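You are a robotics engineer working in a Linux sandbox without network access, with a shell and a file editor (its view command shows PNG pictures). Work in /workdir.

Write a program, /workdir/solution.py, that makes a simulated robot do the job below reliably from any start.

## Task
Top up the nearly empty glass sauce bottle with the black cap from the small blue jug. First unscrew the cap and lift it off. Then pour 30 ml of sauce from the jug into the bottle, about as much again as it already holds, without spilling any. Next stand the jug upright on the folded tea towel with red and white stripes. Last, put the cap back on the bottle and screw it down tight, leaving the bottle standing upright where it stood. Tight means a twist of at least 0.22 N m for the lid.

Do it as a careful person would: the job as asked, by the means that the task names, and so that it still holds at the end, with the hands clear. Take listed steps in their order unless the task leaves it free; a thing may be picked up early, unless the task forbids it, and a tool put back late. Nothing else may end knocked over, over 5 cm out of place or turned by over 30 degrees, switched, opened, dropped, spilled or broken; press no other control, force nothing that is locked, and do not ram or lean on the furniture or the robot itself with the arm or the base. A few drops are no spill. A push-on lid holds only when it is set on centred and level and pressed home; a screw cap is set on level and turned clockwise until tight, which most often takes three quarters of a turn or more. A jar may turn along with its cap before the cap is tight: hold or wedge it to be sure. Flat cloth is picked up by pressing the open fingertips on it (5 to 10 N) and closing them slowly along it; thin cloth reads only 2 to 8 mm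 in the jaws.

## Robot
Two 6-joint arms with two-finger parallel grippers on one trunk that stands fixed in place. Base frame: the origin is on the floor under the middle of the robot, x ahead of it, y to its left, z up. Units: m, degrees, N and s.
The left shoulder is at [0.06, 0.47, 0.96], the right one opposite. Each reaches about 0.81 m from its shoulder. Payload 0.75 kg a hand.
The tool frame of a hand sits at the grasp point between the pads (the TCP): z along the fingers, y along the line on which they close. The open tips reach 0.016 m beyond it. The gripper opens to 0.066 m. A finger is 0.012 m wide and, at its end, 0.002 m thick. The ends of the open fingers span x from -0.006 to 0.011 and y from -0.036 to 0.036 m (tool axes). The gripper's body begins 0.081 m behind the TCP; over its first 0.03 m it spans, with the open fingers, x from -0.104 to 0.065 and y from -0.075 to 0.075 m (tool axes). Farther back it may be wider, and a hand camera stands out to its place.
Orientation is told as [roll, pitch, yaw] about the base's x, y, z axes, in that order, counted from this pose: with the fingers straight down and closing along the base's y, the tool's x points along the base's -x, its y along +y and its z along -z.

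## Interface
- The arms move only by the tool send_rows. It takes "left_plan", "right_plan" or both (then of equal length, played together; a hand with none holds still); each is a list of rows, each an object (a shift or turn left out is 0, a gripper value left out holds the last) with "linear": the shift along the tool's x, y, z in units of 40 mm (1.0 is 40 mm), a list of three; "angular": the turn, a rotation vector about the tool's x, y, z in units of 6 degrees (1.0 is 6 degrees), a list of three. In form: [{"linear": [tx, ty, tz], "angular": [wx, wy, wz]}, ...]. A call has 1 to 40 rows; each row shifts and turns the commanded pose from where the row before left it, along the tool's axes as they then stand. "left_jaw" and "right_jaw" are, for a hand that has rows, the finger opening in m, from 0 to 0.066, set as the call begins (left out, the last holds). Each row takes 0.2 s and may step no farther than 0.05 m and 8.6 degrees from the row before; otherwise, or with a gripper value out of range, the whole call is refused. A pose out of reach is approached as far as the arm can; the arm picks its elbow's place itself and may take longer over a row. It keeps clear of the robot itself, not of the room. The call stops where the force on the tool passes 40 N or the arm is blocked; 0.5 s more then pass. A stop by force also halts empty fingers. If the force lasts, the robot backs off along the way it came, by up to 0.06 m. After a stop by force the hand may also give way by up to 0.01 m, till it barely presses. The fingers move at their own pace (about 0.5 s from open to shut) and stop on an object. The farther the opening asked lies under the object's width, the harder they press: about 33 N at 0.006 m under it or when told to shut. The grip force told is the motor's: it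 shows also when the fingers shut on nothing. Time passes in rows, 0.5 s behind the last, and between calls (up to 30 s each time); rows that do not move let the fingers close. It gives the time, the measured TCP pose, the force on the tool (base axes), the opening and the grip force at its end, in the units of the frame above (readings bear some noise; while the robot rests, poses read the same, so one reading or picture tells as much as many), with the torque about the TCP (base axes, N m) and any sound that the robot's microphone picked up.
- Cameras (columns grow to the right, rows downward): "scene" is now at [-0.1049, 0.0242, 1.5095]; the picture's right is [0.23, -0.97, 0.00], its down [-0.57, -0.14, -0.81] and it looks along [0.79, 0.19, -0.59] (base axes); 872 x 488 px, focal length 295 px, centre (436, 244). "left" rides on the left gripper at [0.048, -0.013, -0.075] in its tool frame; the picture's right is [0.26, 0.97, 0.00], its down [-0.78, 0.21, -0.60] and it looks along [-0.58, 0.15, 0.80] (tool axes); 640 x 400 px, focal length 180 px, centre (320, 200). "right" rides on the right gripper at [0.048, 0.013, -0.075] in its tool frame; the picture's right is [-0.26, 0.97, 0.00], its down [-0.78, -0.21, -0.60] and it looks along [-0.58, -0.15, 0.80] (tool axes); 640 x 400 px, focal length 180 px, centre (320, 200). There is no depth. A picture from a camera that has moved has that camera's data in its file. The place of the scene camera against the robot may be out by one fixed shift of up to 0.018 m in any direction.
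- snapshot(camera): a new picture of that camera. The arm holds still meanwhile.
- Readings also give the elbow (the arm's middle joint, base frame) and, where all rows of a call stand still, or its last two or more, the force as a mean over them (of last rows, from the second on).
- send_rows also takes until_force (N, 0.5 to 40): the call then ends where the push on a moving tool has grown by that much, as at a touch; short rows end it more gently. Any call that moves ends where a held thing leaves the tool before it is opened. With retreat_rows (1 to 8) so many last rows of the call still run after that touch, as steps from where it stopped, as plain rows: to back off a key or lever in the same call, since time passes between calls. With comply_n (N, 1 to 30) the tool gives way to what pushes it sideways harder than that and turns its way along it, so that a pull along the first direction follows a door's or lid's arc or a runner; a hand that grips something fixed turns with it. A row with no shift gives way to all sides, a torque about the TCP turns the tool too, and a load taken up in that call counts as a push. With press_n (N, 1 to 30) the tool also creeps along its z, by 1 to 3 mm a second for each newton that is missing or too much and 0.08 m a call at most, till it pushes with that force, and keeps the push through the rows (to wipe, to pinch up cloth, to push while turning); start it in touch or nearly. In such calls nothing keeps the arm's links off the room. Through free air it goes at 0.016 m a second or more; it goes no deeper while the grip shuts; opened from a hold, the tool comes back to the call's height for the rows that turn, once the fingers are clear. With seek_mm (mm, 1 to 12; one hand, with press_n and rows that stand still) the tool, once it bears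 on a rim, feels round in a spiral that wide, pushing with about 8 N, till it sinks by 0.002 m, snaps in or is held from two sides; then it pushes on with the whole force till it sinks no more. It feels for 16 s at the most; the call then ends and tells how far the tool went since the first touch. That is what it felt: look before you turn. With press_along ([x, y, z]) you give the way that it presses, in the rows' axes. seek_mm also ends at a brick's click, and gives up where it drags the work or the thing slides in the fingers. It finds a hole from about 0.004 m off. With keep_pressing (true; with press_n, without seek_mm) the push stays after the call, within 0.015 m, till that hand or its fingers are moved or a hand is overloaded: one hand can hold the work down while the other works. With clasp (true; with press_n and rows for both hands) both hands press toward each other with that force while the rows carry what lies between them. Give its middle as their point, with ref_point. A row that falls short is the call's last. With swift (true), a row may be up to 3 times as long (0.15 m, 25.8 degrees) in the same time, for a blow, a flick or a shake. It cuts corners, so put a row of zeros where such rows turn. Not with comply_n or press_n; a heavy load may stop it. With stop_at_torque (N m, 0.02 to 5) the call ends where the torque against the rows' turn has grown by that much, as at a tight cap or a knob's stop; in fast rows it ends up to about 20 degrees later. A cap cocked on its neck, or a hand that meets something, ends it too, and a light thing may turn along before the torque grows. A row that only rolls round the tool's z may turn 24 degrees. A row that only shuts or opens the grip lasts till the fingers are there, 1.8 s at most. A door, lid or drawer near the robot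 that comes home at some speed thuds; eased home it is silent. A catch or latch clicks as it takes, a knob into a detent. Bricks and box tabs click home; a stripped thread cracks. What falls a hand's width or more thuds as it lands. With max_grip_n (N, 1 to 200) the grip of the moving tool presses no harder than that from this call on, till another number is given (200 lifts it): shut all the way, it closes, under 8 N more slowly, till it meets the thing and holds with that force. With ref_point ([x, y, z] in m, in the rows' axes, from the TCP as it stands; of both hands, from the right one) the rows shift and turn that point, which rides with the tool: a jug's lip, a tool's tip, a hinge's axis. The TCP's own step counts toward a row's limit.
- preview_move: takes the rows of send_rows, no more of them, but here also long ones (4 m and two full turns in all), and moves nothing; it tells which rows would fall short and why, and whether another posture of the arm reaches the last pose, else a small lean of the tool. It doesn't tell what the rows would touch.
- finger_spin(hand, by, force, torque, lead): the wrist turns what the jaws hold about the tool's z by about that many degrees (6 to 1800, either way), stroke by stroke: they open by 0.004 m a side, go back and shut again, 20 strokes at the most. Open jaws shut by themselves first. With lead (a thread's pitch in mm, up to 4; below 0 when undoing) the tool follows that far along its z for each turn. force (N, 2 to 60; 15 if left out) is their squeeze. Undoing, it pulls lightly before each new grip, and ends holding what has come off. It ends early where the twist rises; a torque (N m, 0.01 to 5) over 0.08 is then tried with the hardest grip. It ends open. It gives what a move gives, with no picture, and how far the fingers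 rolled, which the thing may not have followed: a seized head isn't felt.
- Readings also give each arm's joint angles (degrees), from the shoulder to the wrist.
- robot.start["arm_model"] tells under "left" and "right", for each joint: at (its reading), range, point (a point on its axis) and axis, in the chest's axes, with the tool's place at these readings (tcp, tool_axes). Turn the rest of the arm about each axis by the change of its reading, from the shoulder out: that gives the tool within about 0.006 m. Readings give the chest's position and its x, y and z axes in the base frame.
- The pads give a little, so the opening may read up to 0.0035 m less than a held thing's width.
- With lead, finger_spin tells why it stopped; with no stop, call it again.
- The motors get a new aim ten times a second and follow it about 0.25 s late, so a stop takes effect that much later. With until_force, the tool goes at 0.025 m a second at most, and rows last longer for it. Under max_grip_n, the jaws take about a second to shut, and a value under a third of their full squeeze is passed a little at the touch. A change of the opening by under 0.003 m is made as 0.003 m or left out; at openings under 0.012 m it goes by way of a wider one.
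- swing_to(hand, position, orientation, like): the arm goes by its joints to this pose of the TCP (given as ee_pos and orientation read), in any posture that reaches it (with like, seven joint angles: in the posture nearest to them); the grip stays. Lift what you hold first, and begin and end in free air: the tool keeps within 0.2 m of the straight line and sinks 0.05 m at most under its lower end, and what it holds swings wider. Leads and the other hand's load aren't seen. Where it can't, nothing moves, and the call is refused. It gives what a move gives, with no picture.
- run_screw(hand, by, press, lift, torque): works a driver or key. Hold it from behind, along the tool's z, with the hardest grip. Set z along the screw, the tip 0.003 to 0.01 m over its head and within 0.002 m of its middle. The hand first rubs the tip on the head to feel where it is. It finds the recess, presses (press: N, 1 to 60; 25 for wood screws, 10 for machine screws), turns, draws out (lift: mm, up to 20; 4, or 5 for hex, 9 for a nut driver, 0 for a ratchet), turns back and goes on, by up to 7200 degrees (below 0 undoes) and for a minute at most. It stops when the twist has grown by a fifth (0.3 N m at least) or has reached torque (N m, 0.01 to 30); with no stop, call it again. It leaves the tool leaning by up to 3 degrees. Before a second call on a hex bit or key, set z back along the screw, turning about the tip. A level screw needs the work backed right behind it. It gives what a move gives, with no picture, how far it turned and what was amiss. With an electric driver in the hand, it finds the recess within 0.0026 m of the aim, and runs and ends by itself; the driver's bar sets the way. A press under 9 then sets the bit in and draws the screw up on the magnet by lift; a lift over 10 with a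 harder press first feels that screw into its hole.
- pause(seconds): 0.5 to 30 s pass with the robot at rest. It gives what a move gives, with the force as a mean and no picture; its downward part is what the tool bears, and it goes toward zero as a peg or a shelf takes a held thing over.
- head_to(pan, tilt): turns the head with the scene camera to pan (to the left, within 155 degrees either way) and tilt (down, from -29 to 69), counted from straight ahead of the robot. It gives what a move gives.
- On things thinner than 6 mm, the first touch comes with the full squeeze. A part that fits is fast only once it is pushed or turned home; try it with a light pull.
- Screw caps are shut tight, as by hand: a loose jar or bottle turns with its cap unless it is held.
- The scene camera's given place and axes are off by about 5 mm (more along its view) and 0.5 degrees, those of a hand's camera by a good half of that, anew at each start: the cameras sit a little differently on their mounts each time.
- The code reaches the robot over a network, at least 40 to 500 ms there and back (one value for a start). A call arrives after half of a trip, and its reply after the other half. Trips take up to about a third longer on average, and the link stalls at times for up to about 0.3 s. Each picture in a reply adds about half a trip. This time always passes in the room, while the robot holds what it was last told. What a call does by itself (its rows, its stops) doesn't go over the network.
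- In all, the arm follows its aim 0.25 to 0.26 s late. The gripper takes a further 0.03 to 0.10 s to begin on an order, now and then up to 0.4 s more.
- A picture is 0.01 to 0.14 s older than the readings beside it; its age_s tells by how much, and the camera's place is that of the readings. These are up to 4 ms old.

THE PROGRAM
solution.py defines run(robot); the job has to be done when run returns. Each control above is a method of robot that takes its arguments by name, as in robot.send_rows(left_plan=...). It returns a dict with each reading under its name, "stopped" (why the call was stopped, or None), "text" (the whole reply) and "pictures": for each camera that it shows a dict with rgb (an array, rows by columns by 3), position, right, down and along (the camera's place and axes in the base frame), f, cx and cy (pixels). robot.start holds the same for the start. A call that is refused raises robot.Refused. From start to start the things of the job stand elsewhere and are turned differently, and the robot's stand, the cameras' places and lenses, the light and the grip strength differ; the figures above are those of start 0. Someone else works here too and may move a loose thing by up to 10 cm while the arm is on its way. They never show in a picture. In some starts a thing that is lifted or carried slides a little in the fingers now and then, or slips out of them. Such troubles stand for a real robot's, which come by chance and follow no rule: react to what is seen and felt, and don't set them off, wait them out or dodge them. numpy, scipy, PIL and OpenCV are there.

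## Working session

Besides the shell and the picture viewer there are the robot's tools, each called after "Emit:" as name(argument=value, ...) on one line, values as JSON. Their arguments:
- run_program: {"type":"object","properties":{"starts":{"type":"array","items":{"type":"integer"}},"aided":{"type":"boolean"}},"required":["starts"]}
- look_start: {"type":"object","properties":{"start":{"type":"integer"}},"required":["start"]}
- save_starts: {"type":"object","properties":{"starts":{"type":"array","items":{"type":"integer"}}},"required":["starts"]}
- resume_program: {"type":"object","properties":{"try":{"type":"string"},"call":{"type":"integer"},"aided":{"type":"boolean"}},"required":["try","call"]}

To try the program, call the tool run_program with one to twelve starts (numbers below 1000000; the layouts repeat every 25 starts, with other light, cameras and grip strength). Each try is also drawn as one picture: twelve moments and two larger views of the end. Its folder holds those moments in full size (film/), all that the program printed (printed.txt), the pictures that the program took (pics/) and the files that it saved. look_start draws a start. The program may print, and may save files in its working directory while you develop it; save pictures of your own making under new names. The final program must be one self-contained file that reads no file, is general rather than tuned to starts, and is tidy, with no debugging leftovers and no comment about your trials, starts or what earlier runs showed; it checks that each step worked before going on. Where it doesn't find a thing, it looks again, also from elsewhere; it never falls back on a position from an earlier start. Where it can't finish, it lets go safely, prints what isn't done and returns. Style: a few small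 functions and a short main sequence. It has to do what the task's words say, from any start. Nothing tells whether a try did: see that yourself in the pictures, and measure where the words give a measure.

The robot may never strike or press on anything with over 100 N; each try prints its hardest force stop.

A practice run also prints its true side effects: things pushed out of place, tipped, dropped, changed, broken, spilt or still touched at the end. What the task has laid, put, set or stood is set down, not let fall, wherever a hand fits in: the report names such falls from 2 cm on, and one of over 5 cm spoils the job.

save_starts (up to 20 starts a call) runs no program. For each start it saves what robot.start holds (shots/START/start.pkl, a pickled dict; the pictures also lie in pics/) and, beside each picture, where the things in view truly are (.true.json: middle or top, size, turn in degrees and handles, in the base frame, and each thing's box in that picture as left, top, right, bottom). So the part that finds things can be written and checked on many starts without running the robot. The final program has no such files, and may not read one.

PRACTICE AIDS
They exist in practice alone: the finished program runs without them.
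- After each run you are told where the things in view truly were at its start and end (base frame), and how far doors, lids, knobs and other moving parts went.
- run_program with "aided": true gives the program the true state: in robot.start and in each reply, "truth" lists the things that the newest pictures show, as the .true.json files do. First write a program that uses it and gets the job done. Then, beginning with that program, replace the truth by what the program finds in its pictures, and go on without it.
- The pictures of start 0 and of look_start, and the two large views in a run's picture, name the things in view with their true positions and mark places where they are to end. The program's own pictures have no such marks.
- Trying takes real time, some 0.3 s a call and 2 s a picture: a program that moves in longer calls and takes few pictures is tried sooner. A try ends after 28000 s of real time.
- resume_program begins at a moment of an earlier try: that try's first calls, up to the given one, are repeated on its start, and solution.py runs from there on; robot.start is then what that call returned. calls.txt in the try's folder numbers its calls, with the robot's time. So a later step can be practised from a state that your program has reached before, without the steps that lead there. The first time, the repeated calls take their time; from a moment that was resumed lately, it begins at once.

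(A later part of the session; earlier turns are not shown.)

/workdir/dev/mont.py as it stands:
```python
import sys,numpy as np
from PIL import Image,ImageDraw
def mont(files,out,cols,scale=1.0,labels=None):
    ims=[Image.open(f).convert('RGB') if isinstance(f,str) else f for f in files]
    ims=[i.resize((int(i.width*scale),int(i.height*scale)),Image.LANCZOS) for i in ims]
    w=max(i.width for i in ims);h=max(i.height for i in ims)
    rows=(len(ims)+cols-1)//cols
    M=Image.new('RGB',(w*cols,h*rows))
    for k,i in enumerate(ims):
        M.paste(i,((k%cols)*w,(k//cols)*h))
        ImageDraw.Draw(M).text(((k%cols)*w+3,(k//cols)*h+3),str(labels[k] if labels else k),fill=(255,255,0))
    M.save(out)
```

View /tmp/a.png

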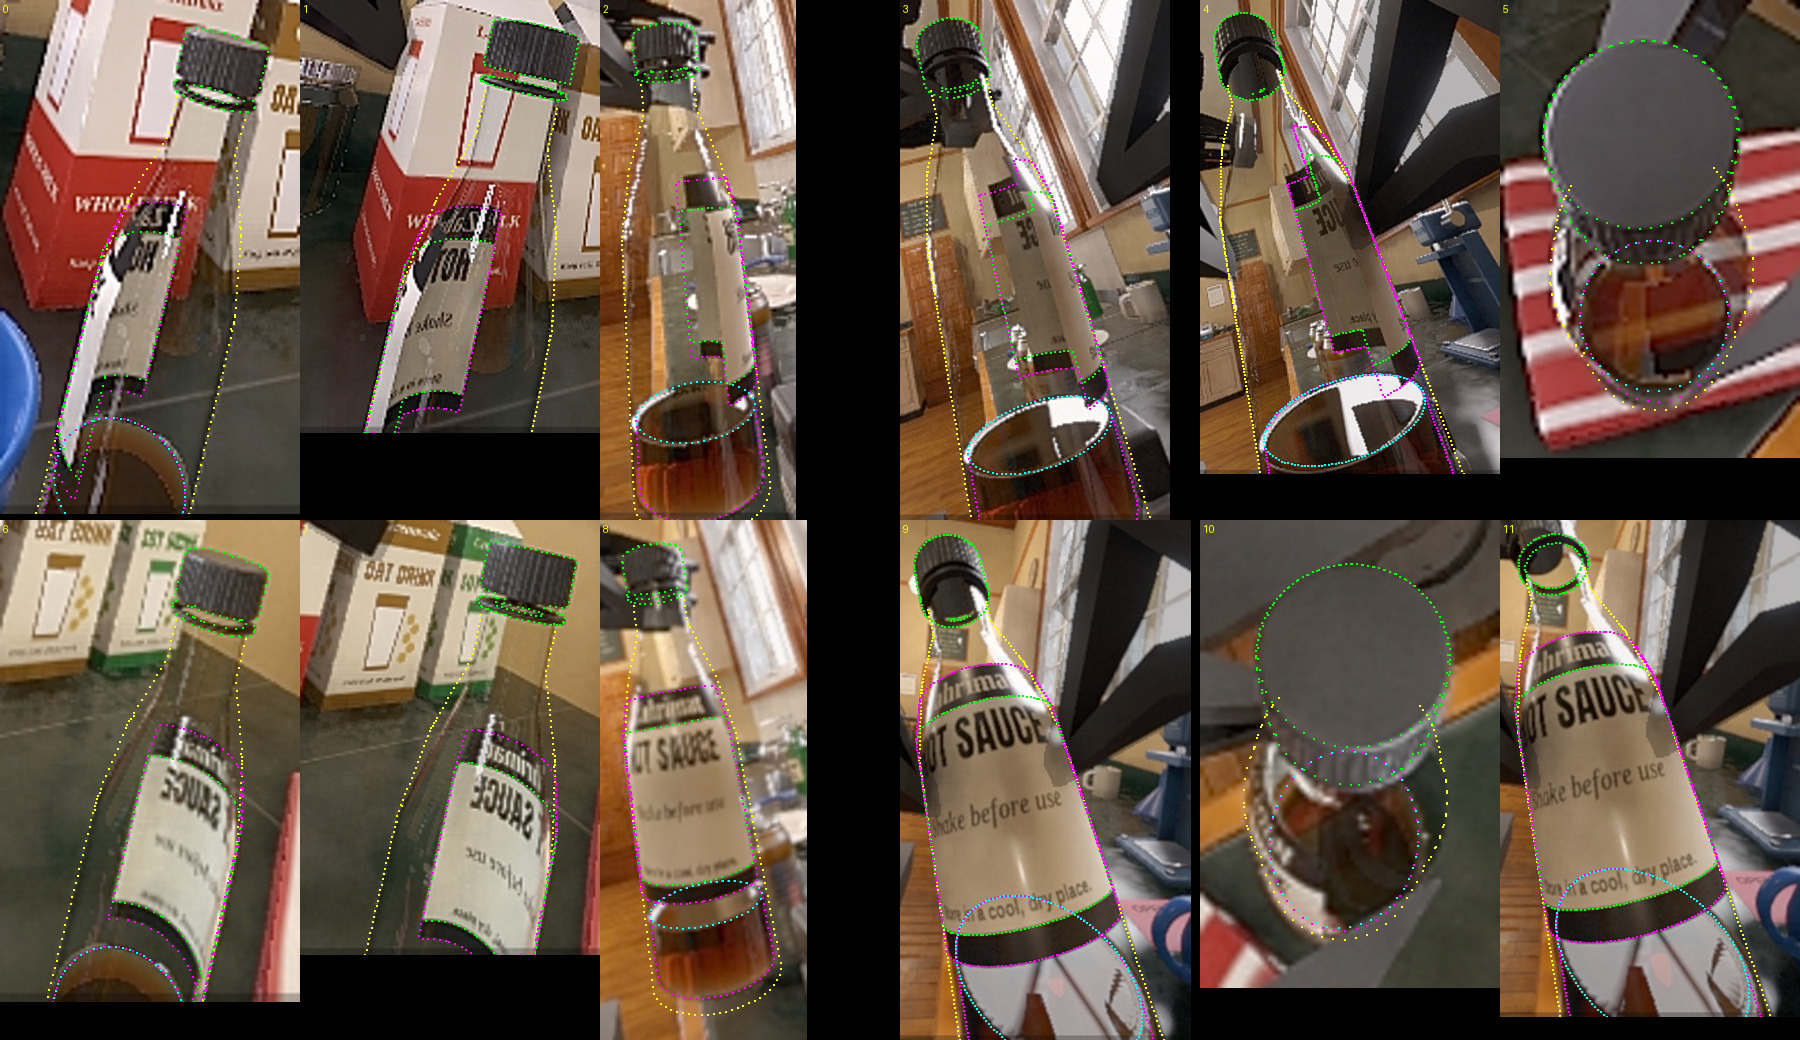

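```bash
cd /workdir; ls; ls src dev; cat src/a_geom.py src/b_vis.py
```

```text
dev
pics
runs
shots
solution.py
src
start0
dev:
S.py
arm0.py
bund.py
cfg.py
dbg.py
e1.py
e2.py
e3.py
e4.py
e5.py
e6.py
e7.py
f1.py
f2.py
f3.py
f4.py
f5.py
f6.py
f7.py
fing.py
fing2.py
fitfr.py
fitjug.py
layouts.py
lib0.py
mont.py
plot.py
sh.py
t1.py
t2.py
t3.py
vis0.py
vz.py
zoom.py

src:
a_geom.py
b_vis.py
c_fit.py
e_hand.py
"""Top up the sauce bottle from the blue jug.

The arms' readings are centimetres off, so every grasp is steered by fitting a model of the
thing to pictures from the hand that takes it. Poses are 4 x 4 matrices, in metres and degrees.
"""
from functools import cached_property
from itertools import product

import cv2
import numpy as np
from numpy.linalg import inv, norm


class Trouble(Exception):
    """A step could not be done."""


# ---------------------------------------------------------------- geometry

def turn(x=0.0, y=0.0, z=0.0):
    """The pose that turns by a rotation vector."""
    pose = np.eye(4)
    pose[:3, :3] = cv2.Rodrigues(np.radians([x, y, z], dtype=float))[0]
    return pose


def shift(x=0.0, y=0.0, z=0.0):
    pose = np.eye(4)
    pose[:3, 3] = x, y, z
    return pose


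def put(pose, place):
    """The same orientation at another place."""
    return shift(*(place - pose[:3, 3])) @ pose


def apply(pose, points):
    return np.asarray(points) @ pose[:3, :3].T + pose[:3, 3]


def spin(pose):
    """The rotation vector of a pose."""
    return np.degrees(cv2.Rodrigues(pose[:3, :3].copy())[0][:, 0])


def nudge(pose, step, pivot):
    """Shift by step[:3] and turn by step[3:] about the pivot."""
    return shift(*(pivot + step[:3])) @ turn(*step[3:]) @ shift(*-pivot) @ pose


def bearing(vector):
    return np.degrees(np.arctan2(vector[1], vector[0]))


def wrap(angle):
    return (angle + 180) % 360 - 180


def lean(pose):
    return np.degrees(np.arccos(np.clip(pose[2, 2], -1, 1)))


def pointing(heading, dip, roll=0.0):
    """Fingers toward a heading, dipped below the level; without roll the camera is underneath."""
    return turn(z=heading) @ turn(y=dip + 90) @ turn(z=roll)


def glide(start, end, step=0.03, angle=6.0):
    """Poses from one to the other, starting and stopping softly."""
    way, twist = (end - start)[:3, 3], spin(end @ inv(start))
    count = int(np.ceil(1.5 * max(norm(way) / step, norm(twist) / angle, 0.5)))
    shares = (1 - np.cos(np.linspace(0, np.pi, count + 1)[1:])) / 2
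    return [nudge(start, np.r_[way, twist] * share, start[:3, 3]) for share in shares]


# ---------------------------------------------------------------- arm kinematics

UPPER_ARM, FOREARM, WRIST, CRANK = 0.3059, 0.3, 0.1997, 11.25
LOWEST = np.array([-170, -100, 46, -168, 10, -168])
HIGHEST = np.array([170, 66, 170, 168, 122, 168])


def shoulder(side):
    return np.array([0.06, 0.47 * side, 0.96])


def forward(side, joints):
    """The tool's pose; side is 1 for the left arm and -1 for the right."""
    a, b, c, d, e, f = joints
    return (shift(*shoulder(side)) @ turn(z=-side * a) @ turn(y=b + CRANK) @ shift(z=UPPER_ARM)
            @ turn(y=c - CRANK) @ shift(z=FOREARM) @ turn(z=-side * d) @ turn(y=e)
            @ turn(z=-side * f) @ shift(z=WRIST))


def inverse(side, pose):
    """The joint angles for a pose, with the wrist bent the way it is at rest."""
    reach = apply(pose, [0, 0, -WRIST]) - shoulder(side)
    span = min(norm(reach), UPPER_ARM + FOREARM - 1e-4)
    angle = lambda a, b, c: np.degrees(np.arccos(np.clip((a * a + b * b - c * c) / (2 * a * b), -1, 1)))
    bend = 180 - angle(UPPER_ARM, FOREARM, span)
    lift = np.degrees(np.arccos(reach[2] / norm(reach))) - angle(UPPER_ARM, span, FOREARM)
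    rest = turn(y=-lift - bend) @ turn(z=-bearing(reach)) @ pose
    return np.array([-side * bearing(reach), lift - CRANK, bend + CRANK,
                     -side * bearing(rest[:2, 2]), lean(rest), -side * bearing(rest[2, :2] * [-1, 1])])


def trace(side, poses):
    return np.array([inverse(side, pose) for pose in poses])


def leeway(path):
    """The fewest degrees by which a run of joint angles stays within the joints' ranges."""
    path = np.unwrap(path, axis=0, period=360)
    return min((path - LOWEST).min(), (HIGHEST - path).min())
# ---------------------------------------------------------------- shapes, in millimetres

AROUND = np.arange(-180, 180, 7.5)


def circle(z, radius, angles=AROUND):
    angles = np.radians(angles)
    return np.stack([radius * np.cos(angles), radius * np.sin(angles), z + 0 * angles], 1) / 1000


def loft(sections):
    """Convex pieces that join each section to the next."""
    return [np.vstack(pair) for pair in zip(sections, sections[1:])]


def box(x, y, z):
    return np.array(list(product(x, y, z))) / 1000


def handle_line(shares):
    """Points and directions along the jug's handle, from its upper root to its lower."""
    t = np.asarray(shares)[:, None]
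    a, b, c, d = np.array([[-26, 0, 81.4], [-74.8, 0, 105.6], [-93.2, 0, 43.6], [-34, 0, 25]]) / 1000
    along = (1 - t) ** 2 * (b - a) + 2 * t * (1 - t) * (c - b) + t * t * (d - c)
    return ((1 - t) ** 3 * a + 3 * t * (1 - t) ** 2 * b + 3 * t * t * (1 - t) * c + t ** 3 * d,
            along / norm(along, axis=1)[:, None])


def jug_shape():
    """The jug stands on the origin with its spout toward x."""
    spout = np.exp(-(AROUND / 18.4) ** 2)
    body = [circle(z + bulge * spout / 10, radius + bulge * spout) for z, radius, bulge in (
        (0, 26.4, 0), (16, 32.5, 0), (36.6, 37.3, 0), (59.4, 33.4, 0), (77.3, 28.8, 0),
        (91.5, 29.8, 6.7), (100, 30.4, 8.2))]
    oval = circle(0, 1, AROUND[::4])
    handle = [point + 3.8 * oval[:, :1] * np.cross(along, [0, 1, 0]) + 6.8 * oval * [0, 1, 0]
              for point, along in zip(*handle_line(np.linspace(0, 1, 15)))]
    return loft(body) + loft(handle)


def finger_shape(opening):
    """Convex pieces of both fingers in the tool frame."""
    pieces = loft([box((-2, 8), (-0.6, 1.5), [16]), box((-6, 11), (1, 8), [0]),
                   box((-17.5, 17.5), (4.5, 22), [-32])])
    pieces.append(box((-26, 27), (5, 28), (-33, -72)))
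    return [(piece + [0, opening / 2, 0]) * [1, side, 1] for piece in pieces for side in (1, -1)]


FINGER_EDGES = np.array([
    [8, 32.4, 15.5, -1, 32.6, 13], [-1.5, 32.7, 11.1, -24.2, 38.9, -51.5],
    [8.2, 34.1, 16.7, 18, 54.1, -30.6], [2.6, 34.5, -2.4, -15.7, 39.5, -53.5],
    [2.3, 34.3, -0.8, 9.7, 38, -38.4], [-15, 39.5, -56.3, 6.6, 39.8, -56.3],
    [-18.1, 40.3, -56.9, -17.6, 40.1, -63.4], [19.2, 41, -55.4, 19.2, 40.9, -65.5],
    [10.2, 34, 7, 17.6, 38.4, -32.5], [24.3, 46.3, -43.1, 25.5, 56, -43.8]]) / 1000


# ---------------------------------------------------------------- pictures

def ramp(value, low, high):
    return np.clip((value - low) / (high - low), 0, 1)


def sample(image, pixels):
    pixels = (pixels - 0.5).astype(np.float32)
    return cv2.remap(image, pixels[..., 0], pixels[..., 1], cv2.INTER_LINEAR)


class View:
    """A picture and the camera that took it."""

    def __init__(self, picture, mount=np.eye(4)):
        self.rgb = np.asarray(picture['rgb'], np.float32)
        self.focal, self.centre = picture['f'], np.array([picture['cx'], picture['cy']])
        self.pose = np.eye(4)
        self.pose[:3] = np.array([picture[key] for key in ('right', 'down', 'along', 'position')]).T
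        self.pose = self.pose @ mount
        self.clear = np.pad(np.ones(np.subtract(self.rgb.shape[:2], 6), np.float32), 3)

    def project(self, points):
        seen = (points - self.pose[:3, 3]) @ self.pose[:3, :3]
        return self.centre + self.focal * seen[..., :2] / np.maximum(seen[..., 2:], 0.005)

    def ray(self, pixel):
        way = self.pose[:3, :3] @ np.r_[(pixel - self.centre) / self.focal, 1]
        return way / norm(way)

    def silhouette(self, pieces, pose, zoom=1):
        mask = np.zeros(np.multiply(self.rgb.shape[:2], zoom), np.uint8)
        for piece in pieces:
            corners = (self.project(apply(pose, piece)) * zoom - 0.5) * 16
            cv2.fillConvexPoly(mask, cv2.convexHull(corners.round().astype(np.int32)), 1, shift=4)
        return mask

    def hide(self, pieces, pose):
        """Leave out what lies behind these pieces."""
        self.clear *= 1 - cv2.dilate(self.silhouette(pieces, pose), np.ones((5, 5)))

    @cached_property
    def tone(self):
        return np.sqrt(self.rgb + 4)

    @cached_property
    def colours(self):
        red, green, blue = cv2.split(cv2.GaussianBlur(self.rgb, (0, 0), 0.7))
        warmth = (red - blue) / (red + blue + 12)
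        plain = ramp(np.abs(warmth - 0.1), 0.32, 0.2) * ramp(np.abs(red - green) / (red + green + 20), 0.18, 0.1)
        return {'blue': ramp((blue - (red + green) / 2) / (blue + 20), 0.1, 0.25),
                'amber': ramp(warmth, 0.25, 0.5),
                'black': plain * ramp(green, 130, 60),
                'pale': plain * ramp(green, 45, 100),
                'red': ramp((red - green) / (red + green + 12), 0.2, 0.35)}

    @cached_property
    def slopes(self):
        """For eight directions, how clearly an edge lies across each."""
        smooth = cv2.GaussianBlur(self.tone, (0, 0), 1.0)
        dx, dy = cv2.Sobel(smooth, -1, 1, 0) / 8, cv2.Sobel(smooth, -1, 0, 1) / 8
        xx, xy, yy = (cv2.GaussianBlur(part.sum(2), (0, 0), 1.2) for part in (dx * dx, dx * dy, dy * dy))
        return [((xx - yy) * np.cos(a) + 2 * xy * np.sin(a)) / (xx + yy + 0.08) * self.clear
                for a in np.arange(8, dtype=np.float32) * np.float32(np.pi / 4)]
```

```bash
cd /workdir; cat src/c_fit.py src/e_hand.py dev/dbg.py dev/S.py
```

```text
# ---------------------------------------------------------------- fitting shapes to pictures

def bottle_shape(capped, s=(15, 171, 14.5, 151, 22.3, 4, 37, 91, 65, 23.9, 154)):
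    """Parts as (convex pieces, colour, weight, highest edge); the label faces x."""
    top = [circle(s[3], s[2]), circle(s[1], s[0])] if capped else [circle(s[3], s[2]), circle(s[10], s[2])]
    arc = np.linspace(-s[8], s[8], 12)
    label = np.stack([circle(s[6], 24.2, arc), circle(85, 24.2, arc), circle(s[7], s[9], arc)], 1)
    glass = [circle(z, radius) for z, radius in ((1, 24), (88, 24), (100, 22.5), (130, 13), (150, 12.5))]
    return [(loft(top), 'black', 1, 1), (loft(label), 'pale', 1, 1),
            (loft([circle(s[5], s[4]), circle(22, s[4])]), 'amber', 1, 0.02), (loft(glass), None, 0.4, 0.148)]


JUG = [(jug_shape(), 'blue', 1, 1)]
BOTTLE, OPEN_BOTTLE = bottle_shape(True), bottle_shape(False)


def outline(view, part, pose, gap):
    """Points of a part that lie on its outline in the picture, with the outward directions."""
    pieces, _, _, highest = part
    points, normals = [], []
    for piece in pieces:
        pixels = view.project(apply(pose, piece))
        hull = cv2.convexHull(pixels.astype(np.float32), returnPoints=False)[:, 0]
        sides = pixels[np.roll(hull, -1)] - pixels[hull]
        lengths = norm(sides, axis=1) + 1e-9
        ends = np.cumsum(lengths)
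        at = np.arange(gap / 2, min(ends[-1], 2000), gap)
        k = np.searchsorted(ends, at)
        back = ((ends[k] - at) / lengths[k])[:, None]
        points.append(piece[hull[k]] * back + piece[np.roll(hull, -1)[k]] * (1 - back))
        normals.append(sides[k, ::-1] * [1, -1] / lengths[k, None])
    points, normals = np.vstack(points), np.vstack(normals)
    beyond = view.project(apply(pose, points)) + 0.8 * normals
    keep = (sample(view.silhouette(pieces, pose, 2), 2 * beyond[None])[0] == 0) & (points[:, 2] < highest)
    return points[keep], normals[keep]


def sweep(view, shape, guesses, reach):
    """Slide each guess over the picture; give them at their best places, the best first."""
    names, half = list(view.colours), reach // 2
    layers = view.slopes + [view.colours[name] * view.clear for name in names]
    layers = np.array([cv2.resize(layer, None, fx=0.5, fy=0.5, interpolation=cv2.INTER_AREA) for layer in layers])
    layers = np.pad(layers, [(0, 0), (half, half), (half, half)])
    windows = np.lib.stride_tricks.sliding_window_view(layers, (2 * half + 1,) * 2, (1, 2))
    found = []
    for pose in guesses:
        score = np.zeros(windows.shape[-2:])
        for part in shape:
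            points, normals = outline(view, part, pose, 3)
            pixels = view.project(apply(pose, points))
            terms = [(np.round(np.arctan2(*normals.T[::-1]) * 8 / np.pi).astype(int) % 8, 0, 1.0)]
            if part[1]:
                terms += [(8 + names.index(part[1]), -2, 0.6), (8 + names.index(part[1]), 2.5, -0.3)]
            for layer, out, weight in terms:
                x, y = np.clip((pixels + out * normals) // 2, 0, np.subtract(windows.shape[2:0:-1], 1)).astype(int).T
                score += weight * part[2] * windows[layer, y, x].sum(0) / (len(points) + 5)
        slide = 2 * (np.array(np.unravel_index(score.argmax(), score.shape))[::-1] - half)
        middle, eye = apply(pose, [0, 0, 0.07]), view.pose[:3, 3]
        place = eye + view.ray(view.project(middle) + slide) * norm(middle - eye)
        found.append((score.max(), shift(*(place - middle)) @ pose))
    return [pose for _, pose in sorted(found, key=lambda entry: -entry[0])]


def nearest_edges(view, pixels, normals, reach, colour=None):
    """How far along each normal an edge lies, and how clear it is."""
    steps = np.arange(-reach - 2, reach + 2.1, 0.5)
    line = pixels[:, None] + steps[:, None] * normals[:, None]
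    tone = sum(sample(view.tone, line + side * normals[:, None, ::-1] * [1, -1]) for side in (-1, 0, 1)) / 3
    slope = norm(tone[:, 5:-3] + tone[:, 6:-2] - tone[:, 3:-5] - tone[:, 2:-6], axis=2)
    peak = (slope >= np.roll(slope, 1, 1)) & (slope >= np.roll(slope, -1, 1))
    clarity = slope / (slope + 2) * peak * sample(view.clear, line[:, 4:-4])
    if colour:
        inside = sample(view.colours[colour], line)
        clarity *= 0.1 + 0.4 * inside[:, :-8] + 0.5 * np.clip(inside[:, :-8] - inside[:, 8:], 0, 1)
    best = 1 + (clarity * np.exp(-0.5 * (steps[4:-4] / reach) ** 2))[:, 1:-1].argmax(1)
    rows = np.arange(len(best))
    before, top, after = (slope[rows, best + k] for k in (-1, 0, 1))
    fine = np.clip((before - after) / np.minimum(2 * (before - 2 * top + after), -1e-6), -0.5, 0.5)
    return steps[4 + best] + fine / 2, clarity[rows, best]


def settle(rates, gaps, weights, drift, spread, reach):
    """The step of a pose that best closes the gaps to the edges, and the gaps that remain."""
    step, hold = np.zeros(6), 1 / np.square(spread)
    for _ in range(6):
        trust = weights / (1 + (4 * (gaps - rates @ step) / reach) ** 2) / reach ** 2 * 2
        step = np.linalg.solve(rates.T @ (trust[:, None] * rates) + np.diag(hold),
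                               rates.T @ (trust * gaps) - hold * drift)
    return step, gaps - rates @ step


def edge_rates(view, points, normals, pivot):
    """How fast points cross their edges for each way of nudging them."""
    pixels = view.project(points)
    ways = [1e-4 * axis for axis in np.eye(3)] + [np.cross(axis, points - pivot) * np.radians(1e-4) for axis in np.eye(3)]
    return np.stack([((view.project(points + way) - pixels) * normals).sum(1) * 1e4 for way in ways], 1)


def fit(view, shape, pose, prior, spread, reaches=(6, 5, 4, 3, 2, 2)):
    """Pull a shape onto the picture's edges; also gives the share of its outline that was met."""
    for reach in reaches:
        pivot, rates, gaps, weights, shares = apply(pose, [0, 0, 0.07]), [], [], [], []
        for part in shape:
            points, normals = outline(view, part, pose, 1.5)
            points = apply(pose, points)
            if len(points) < 4:
                continue
            gap, clarity = nearest_edges(view, view.project(points), normals, reach, part[1])
            rates.append(edge_rates(view, points, normals, pivot))
            gaps.append(gap)
            weights.append(clarity * part[2])
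            shares.append(np.full(len(gap), 1 / (sample(view.clear, view.project(points)[None]).sum() + 20)))
        if not rates:
            return pose, 0.0
        drift = np.r_[pivot - apply(prior, [0, 0, 0.07]), spin(pose @ inv(prior))]
        weights = np.hstack(weights)
        step, left = settle(np.vstack(rates), np.hstack(gaps), weights, drift, spread, reach)
        pose = nudge(pose, step, pivot)
    return pose, (weights * np.hstack(shares) * np.exp(-left ** 2)).sum() / sum(part[2] for part in shape)


def locate(view, shape, prior, loose=0.01, tilt=3.0, twist=5.0):
    """Find a shape that lies within about so many metres and degrees of the prior."""
    middle, rng = apply(prior, [0, 0, 0.07]), np.random.default_rng(0)
    sight = middle - view.pose[:3, 3]
    count = int(np.clip(12 + 1500 * loose + 6 * tilt + twist, 0, 260))
    guesses = [nudge(prior @ turn(z=twist * a), np.r_[sight / norm(sight) * loose * b, tilt * c, tilt * d, 0], middle)
               for a, b, c, d in rng.uniform(-1, 1, (count, 4))]
    guesses = sweep(view, shape, [prior] + guesses, int(np.clip(1.3 * loose * view.focal / norm(sight), 6, 90)))
    spread = [loose] * 3 + [tilt, tilt, max(tilt, twist)]
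    return max((fit(view, shape, guess, prior, spread) for guess in guesses[:4]), key=lambda found: found[1])


def find_mount(picture, tool, side, opening):
    """How the hand's camera truly sits, from where its own fingers appear."""
    view = View(picture)
    counts = np.maximum(5, norm(FINGER_EDGES[:, 3:] - FINGER_EDGES[:, :3], axis=1) / 0.0025).astype(int)
    ends = np.repeat(FINGER_EDGES + np.tile([0, (opening - 0.066) / 2, 0], 2), counts, 0)
    shares = np.hstack([(np.arange(count) + 0.5) / count for count in counts])[:, None]
    points, ahead = (np.vstack([line, line * [1, -1, 1]]) for line in (
        ends[:, :3] + (shares + extra) * (ends[:, 3:] - ends[:, :3]) for extra in (0, 0.01)))
    along = view.project(apply(tool, ahead)) - view.project(apply(tool, points))
    normals = along[:, ::-1] * [1, -1] / norm(along, axis=1)[:, None]
    offsets = np.array(list(product(np.arange(-0.01, 0.0101, 0.001), repeat=3)))
    pixels = view.project(apply(tool, points) + offsets[:, None])
    layers = np.round(np.arctan2(*normals.T[::-1]) * 8 / np.pi).astype(int) % 8
    score = sum(sample(view.slopes[k], pixels[:, layers == k]).sum(1) for k in set(layers))
    moved, eye = shift(*offsets[score.argmax()]), view.pose[:3, 3]
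    for reach in (5, 3, 2, 2):
        seen = apply(moved @ tool, points)
        gaps, clarity = nearest_edges(view, view.project(seen), normals, reach)
        drift = np.r_[apply(moved, eye) - eye, spin(moved)]
        step, left = settle(edge_rates(view, seen, normals, eye), gaps, clarity, drift, [0.006] * 3 + [0.3] * 3, reach)
        moved = nudge(moved, step, eye)
    return inv(view.pose) @ inv(moved) @ view.pose, np.mean(clarity * np.exp(-left ** 2))


# ---------------------------------------------------------------- hands

PLAY = np.array([0.16, 0.9, 0.4, 0.08, 0.15, 0.1])
SAG = np.array([0, 0.95, 0.4, 0, 0.2, 0])
OPEN = 0.066


def rows_between(start, end):
    count = int(max(norm((end - start)[:3, 3]) / 0.048, norm(spin(inv(start) @ end)) / 8.4)) + 1
    way, twist = (end - start)[:3, 3] / count, spin(inv(start) @ end) / count
    return [{'linear': (way @ (start @ turn(*twist * k))[:3, :3] / 0.04).tolist(), 'angular': (twist / 6).tolist()}
            for k in range(count)]


class Hand:
    """An arm with sticky joints: its aim leads by their play while it moves, and rests in the middle of it."""

    def __init__(self, robot, name, readings):
        self.robot, self.name, self.readings = robot, name, readings
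        self.side = 1 if name == 'left' else -1
        self.aim, self.bias = self.pose, -SAG
        picture = robot.start['pictures'][name]
        self.mount = find_mount(picture, self.pose, self.side, self.opening)[0]
        self.eye = inv(self.pose) @ View(picture, self.mount).pose

    @property
    def pose(self):
        roll, pitch, yaw = self.readings[self.name + '_orientation']
        return shift(*self.readings[self.name + '_ee_pos']) @ turn(z=yaw) @ turn(y=pitch) @ turn(x=roll) @ turn(y=180)

    @property
    def joints(self):
        return inverse(self.side, self.pose)

    @property
    def opening(self):
        return self.readings[self.name + '_grip_width']

    def send(self, rows, jaw=None, **options):
        """Play rows; gives why they were stopped, if they were."""
        if jaw is not None:
            options[self.name + '_jaw'] = jaw
        for first in range(0, len(rows), 40):
            self.readings.update(self.robot.send_rows(**{self.name + '_plan': rows[first:first + 40]}, **options))
            if self.readings['stopped']:
                self.aim = self.pose
                return self.readings['stopped']

    def follow(self, path, jaw=None, rest=True):
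        """Go along a run of joint angles."""
        aims, way, last = [self.aim], np.zeros(6), self.joints
        for joints in path:
            moving = np.abs(joints - last) > 0.04
            way, last = np.where(moving, np.sign(joints - last), way), np.where(moving, joints, last)
            aims.append(forward(self.side, joints + self.bias + PLAY * way))
        if rest:
            aims += [aims[-1]] * 3 + [forward(self.side, path[-1] + self.bias)]
        self.aim = aims[-1]
        stopped = self.send([row for pair in zip(aims, aims[1:]) for row in rows_between(*pair)], jaw)
        if stopped:
            raise Trouble(f'the {self.name} hand was stopped: {stopped}')

    def move(self, pose, within=0.004, step=0.03, angle=6.0, jaw=None):
        """Go straight to a pose, and correct what the friction leaves."""
        path = trace(self.side, [self.pose] + glide(self.pose, pose, step, angle))
        if leeway(path) < -8:
            raise Trouble(f'the {self.name} arm cannot go that way')
        self.follow(path[1:], jaw)
        for _ in range(3):
            if norm((pose - self.pose)[:3, 3]) < within:
                break
            self.bias = np.clip(self.bias + path[-1] - self.joints, -SAG - 1.5, -SAG + 1.5)
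            self.follow(path[-1:])

    def swing(self, pose, jaw=None):
        """Go to a pose by turning the joints evenly."""
        start, end = self.joints, inverse(self.side, pose)
        shares = (1 - np.cos(np.linspace(0, np.pi, int(np.abs(end - start).max() / 4) + 4)[1:])) / 2
        self.bias = -SAG
        self.follow(start + shares[:, None] * (end - start), jaw)

    def grip(self, opening):
        self.send([{}] * 4, opening)
        return self.opening

    def look(self):
        view = View(self.robot.snapshot(camera=self.name)['pictures'][self.name], self.mount)
        view.pose = self.pose @ self.eye
        view.hide(finger_shape(self.opening), self.pose)
        return view

np.set_printoptions(suppress=True,linewidth=200,precision=4)
import pickle
def thing(r,name):
    l=[x for x in r.get('truth',[]) if x['name']==name and x['centre'][0]<.78]
    return l[0] if l else None
def tell(r,*names):
    for n in names:
        t=thing(r,n); print('   TRUE',n,t and {k:v for k,v in t.items() if k not in('name','size','box','handles','foot_top_z')})
def heard(r): return [l for l in r['text'].split('\n') if not any(l.startswith(k) for k in ('left_','right_','clock','chest','head'))]
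def pr(T): return f'{(T[:3,3]*1000).round(1)} {spin(T).round(1)}'
import os,json,pickle,glob
from PIL import Image,ImageDraw
for _f in ('a_geom','b_vis','c_fit','d_scene'):
    if os.path.exists(f'/workdir/src/{_f}.py'): exec(compile(open(f'/workdir/src/{_f}.py').read(),_f,'exec'))
from mont import mont
np.set_printoptions(suppress=True,linewidth=200,precision=4)
def load(f):
    d=json.load(open(f[:-4]+'.json')); d['rgb']=np.array(Image.open(f).convert('RGB')); return d
def rpy(o,p): return shift(*p)@turn(z=o[2])@turn(y=o[1])@turn(x=o[0])@turn(y=180)
NOM={1:put(turn(-31.14,-23.99,72.45),np.array([.0482,-.0128,-.0747])),-1:put(turn(-25.67,-33.38,100.81),np.array([.0482,.0128,-.0747]))}
def tool_of(pic,side): return View(pic).pose@inv(NOM[side])
def truth(s):
    t=json.load(open(f'/workdir/shots/{s}/pics/000_scene.true.json'))['things']; g=lambda n:[x for x in t if x['name']==n][0]
    b,j,w=g('hot sauce bottle'),g('cream jug'),g('folded tea towel')
    return dict(bottle=shift(*b['centre'][:2],.915)@turn(z=b['yaw']-90),jug=shift(*j['centre'][:2],.915)@turn(z=j['yaw']+180),towel=shift(*w['centre'][:2],.932)@turn(z=w['yaw']))
def overlay(view,items,k=3,pad=25,gamma=.7,flip=False,size=None):
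    U=[view.project(apply(T,outline(view,part,T,2.5)[0])) for sh,T in items for part in sh]; A=np.vstack(U)
    h,w=view.rgb.shape[:2]; lo=np.clip(A.min(0)-pad,0,[w-20,h-20]).astype(int); hi=np.clip(A.max(0)+pad,20,[w,h]).astype(int)
    if size: k=min(size[0]/(hi-lo)[0],size[1]/(hi-lo)[1])
    im=Image.fromarray((255*(view.rgb/255)**gamma*(.75+.25*view.clear[...,None])).astype(np.uint8)).crop((*lo,*hi)).resize(tuple(((hi-lo)*k).astype(int)),Image.BICUBIC); d=ImageDraw.Draw(im)
    for i,u in enumerate(U):
        for x,y in (u-lo)*k: d.rectangle([x-.6,y-.6,x+.4,y+.4],fill=[(0,255,0),(255,0,255),(0,255,255),(255,255,0)][i%4])
    return im.rotate(180) if flip else im
```

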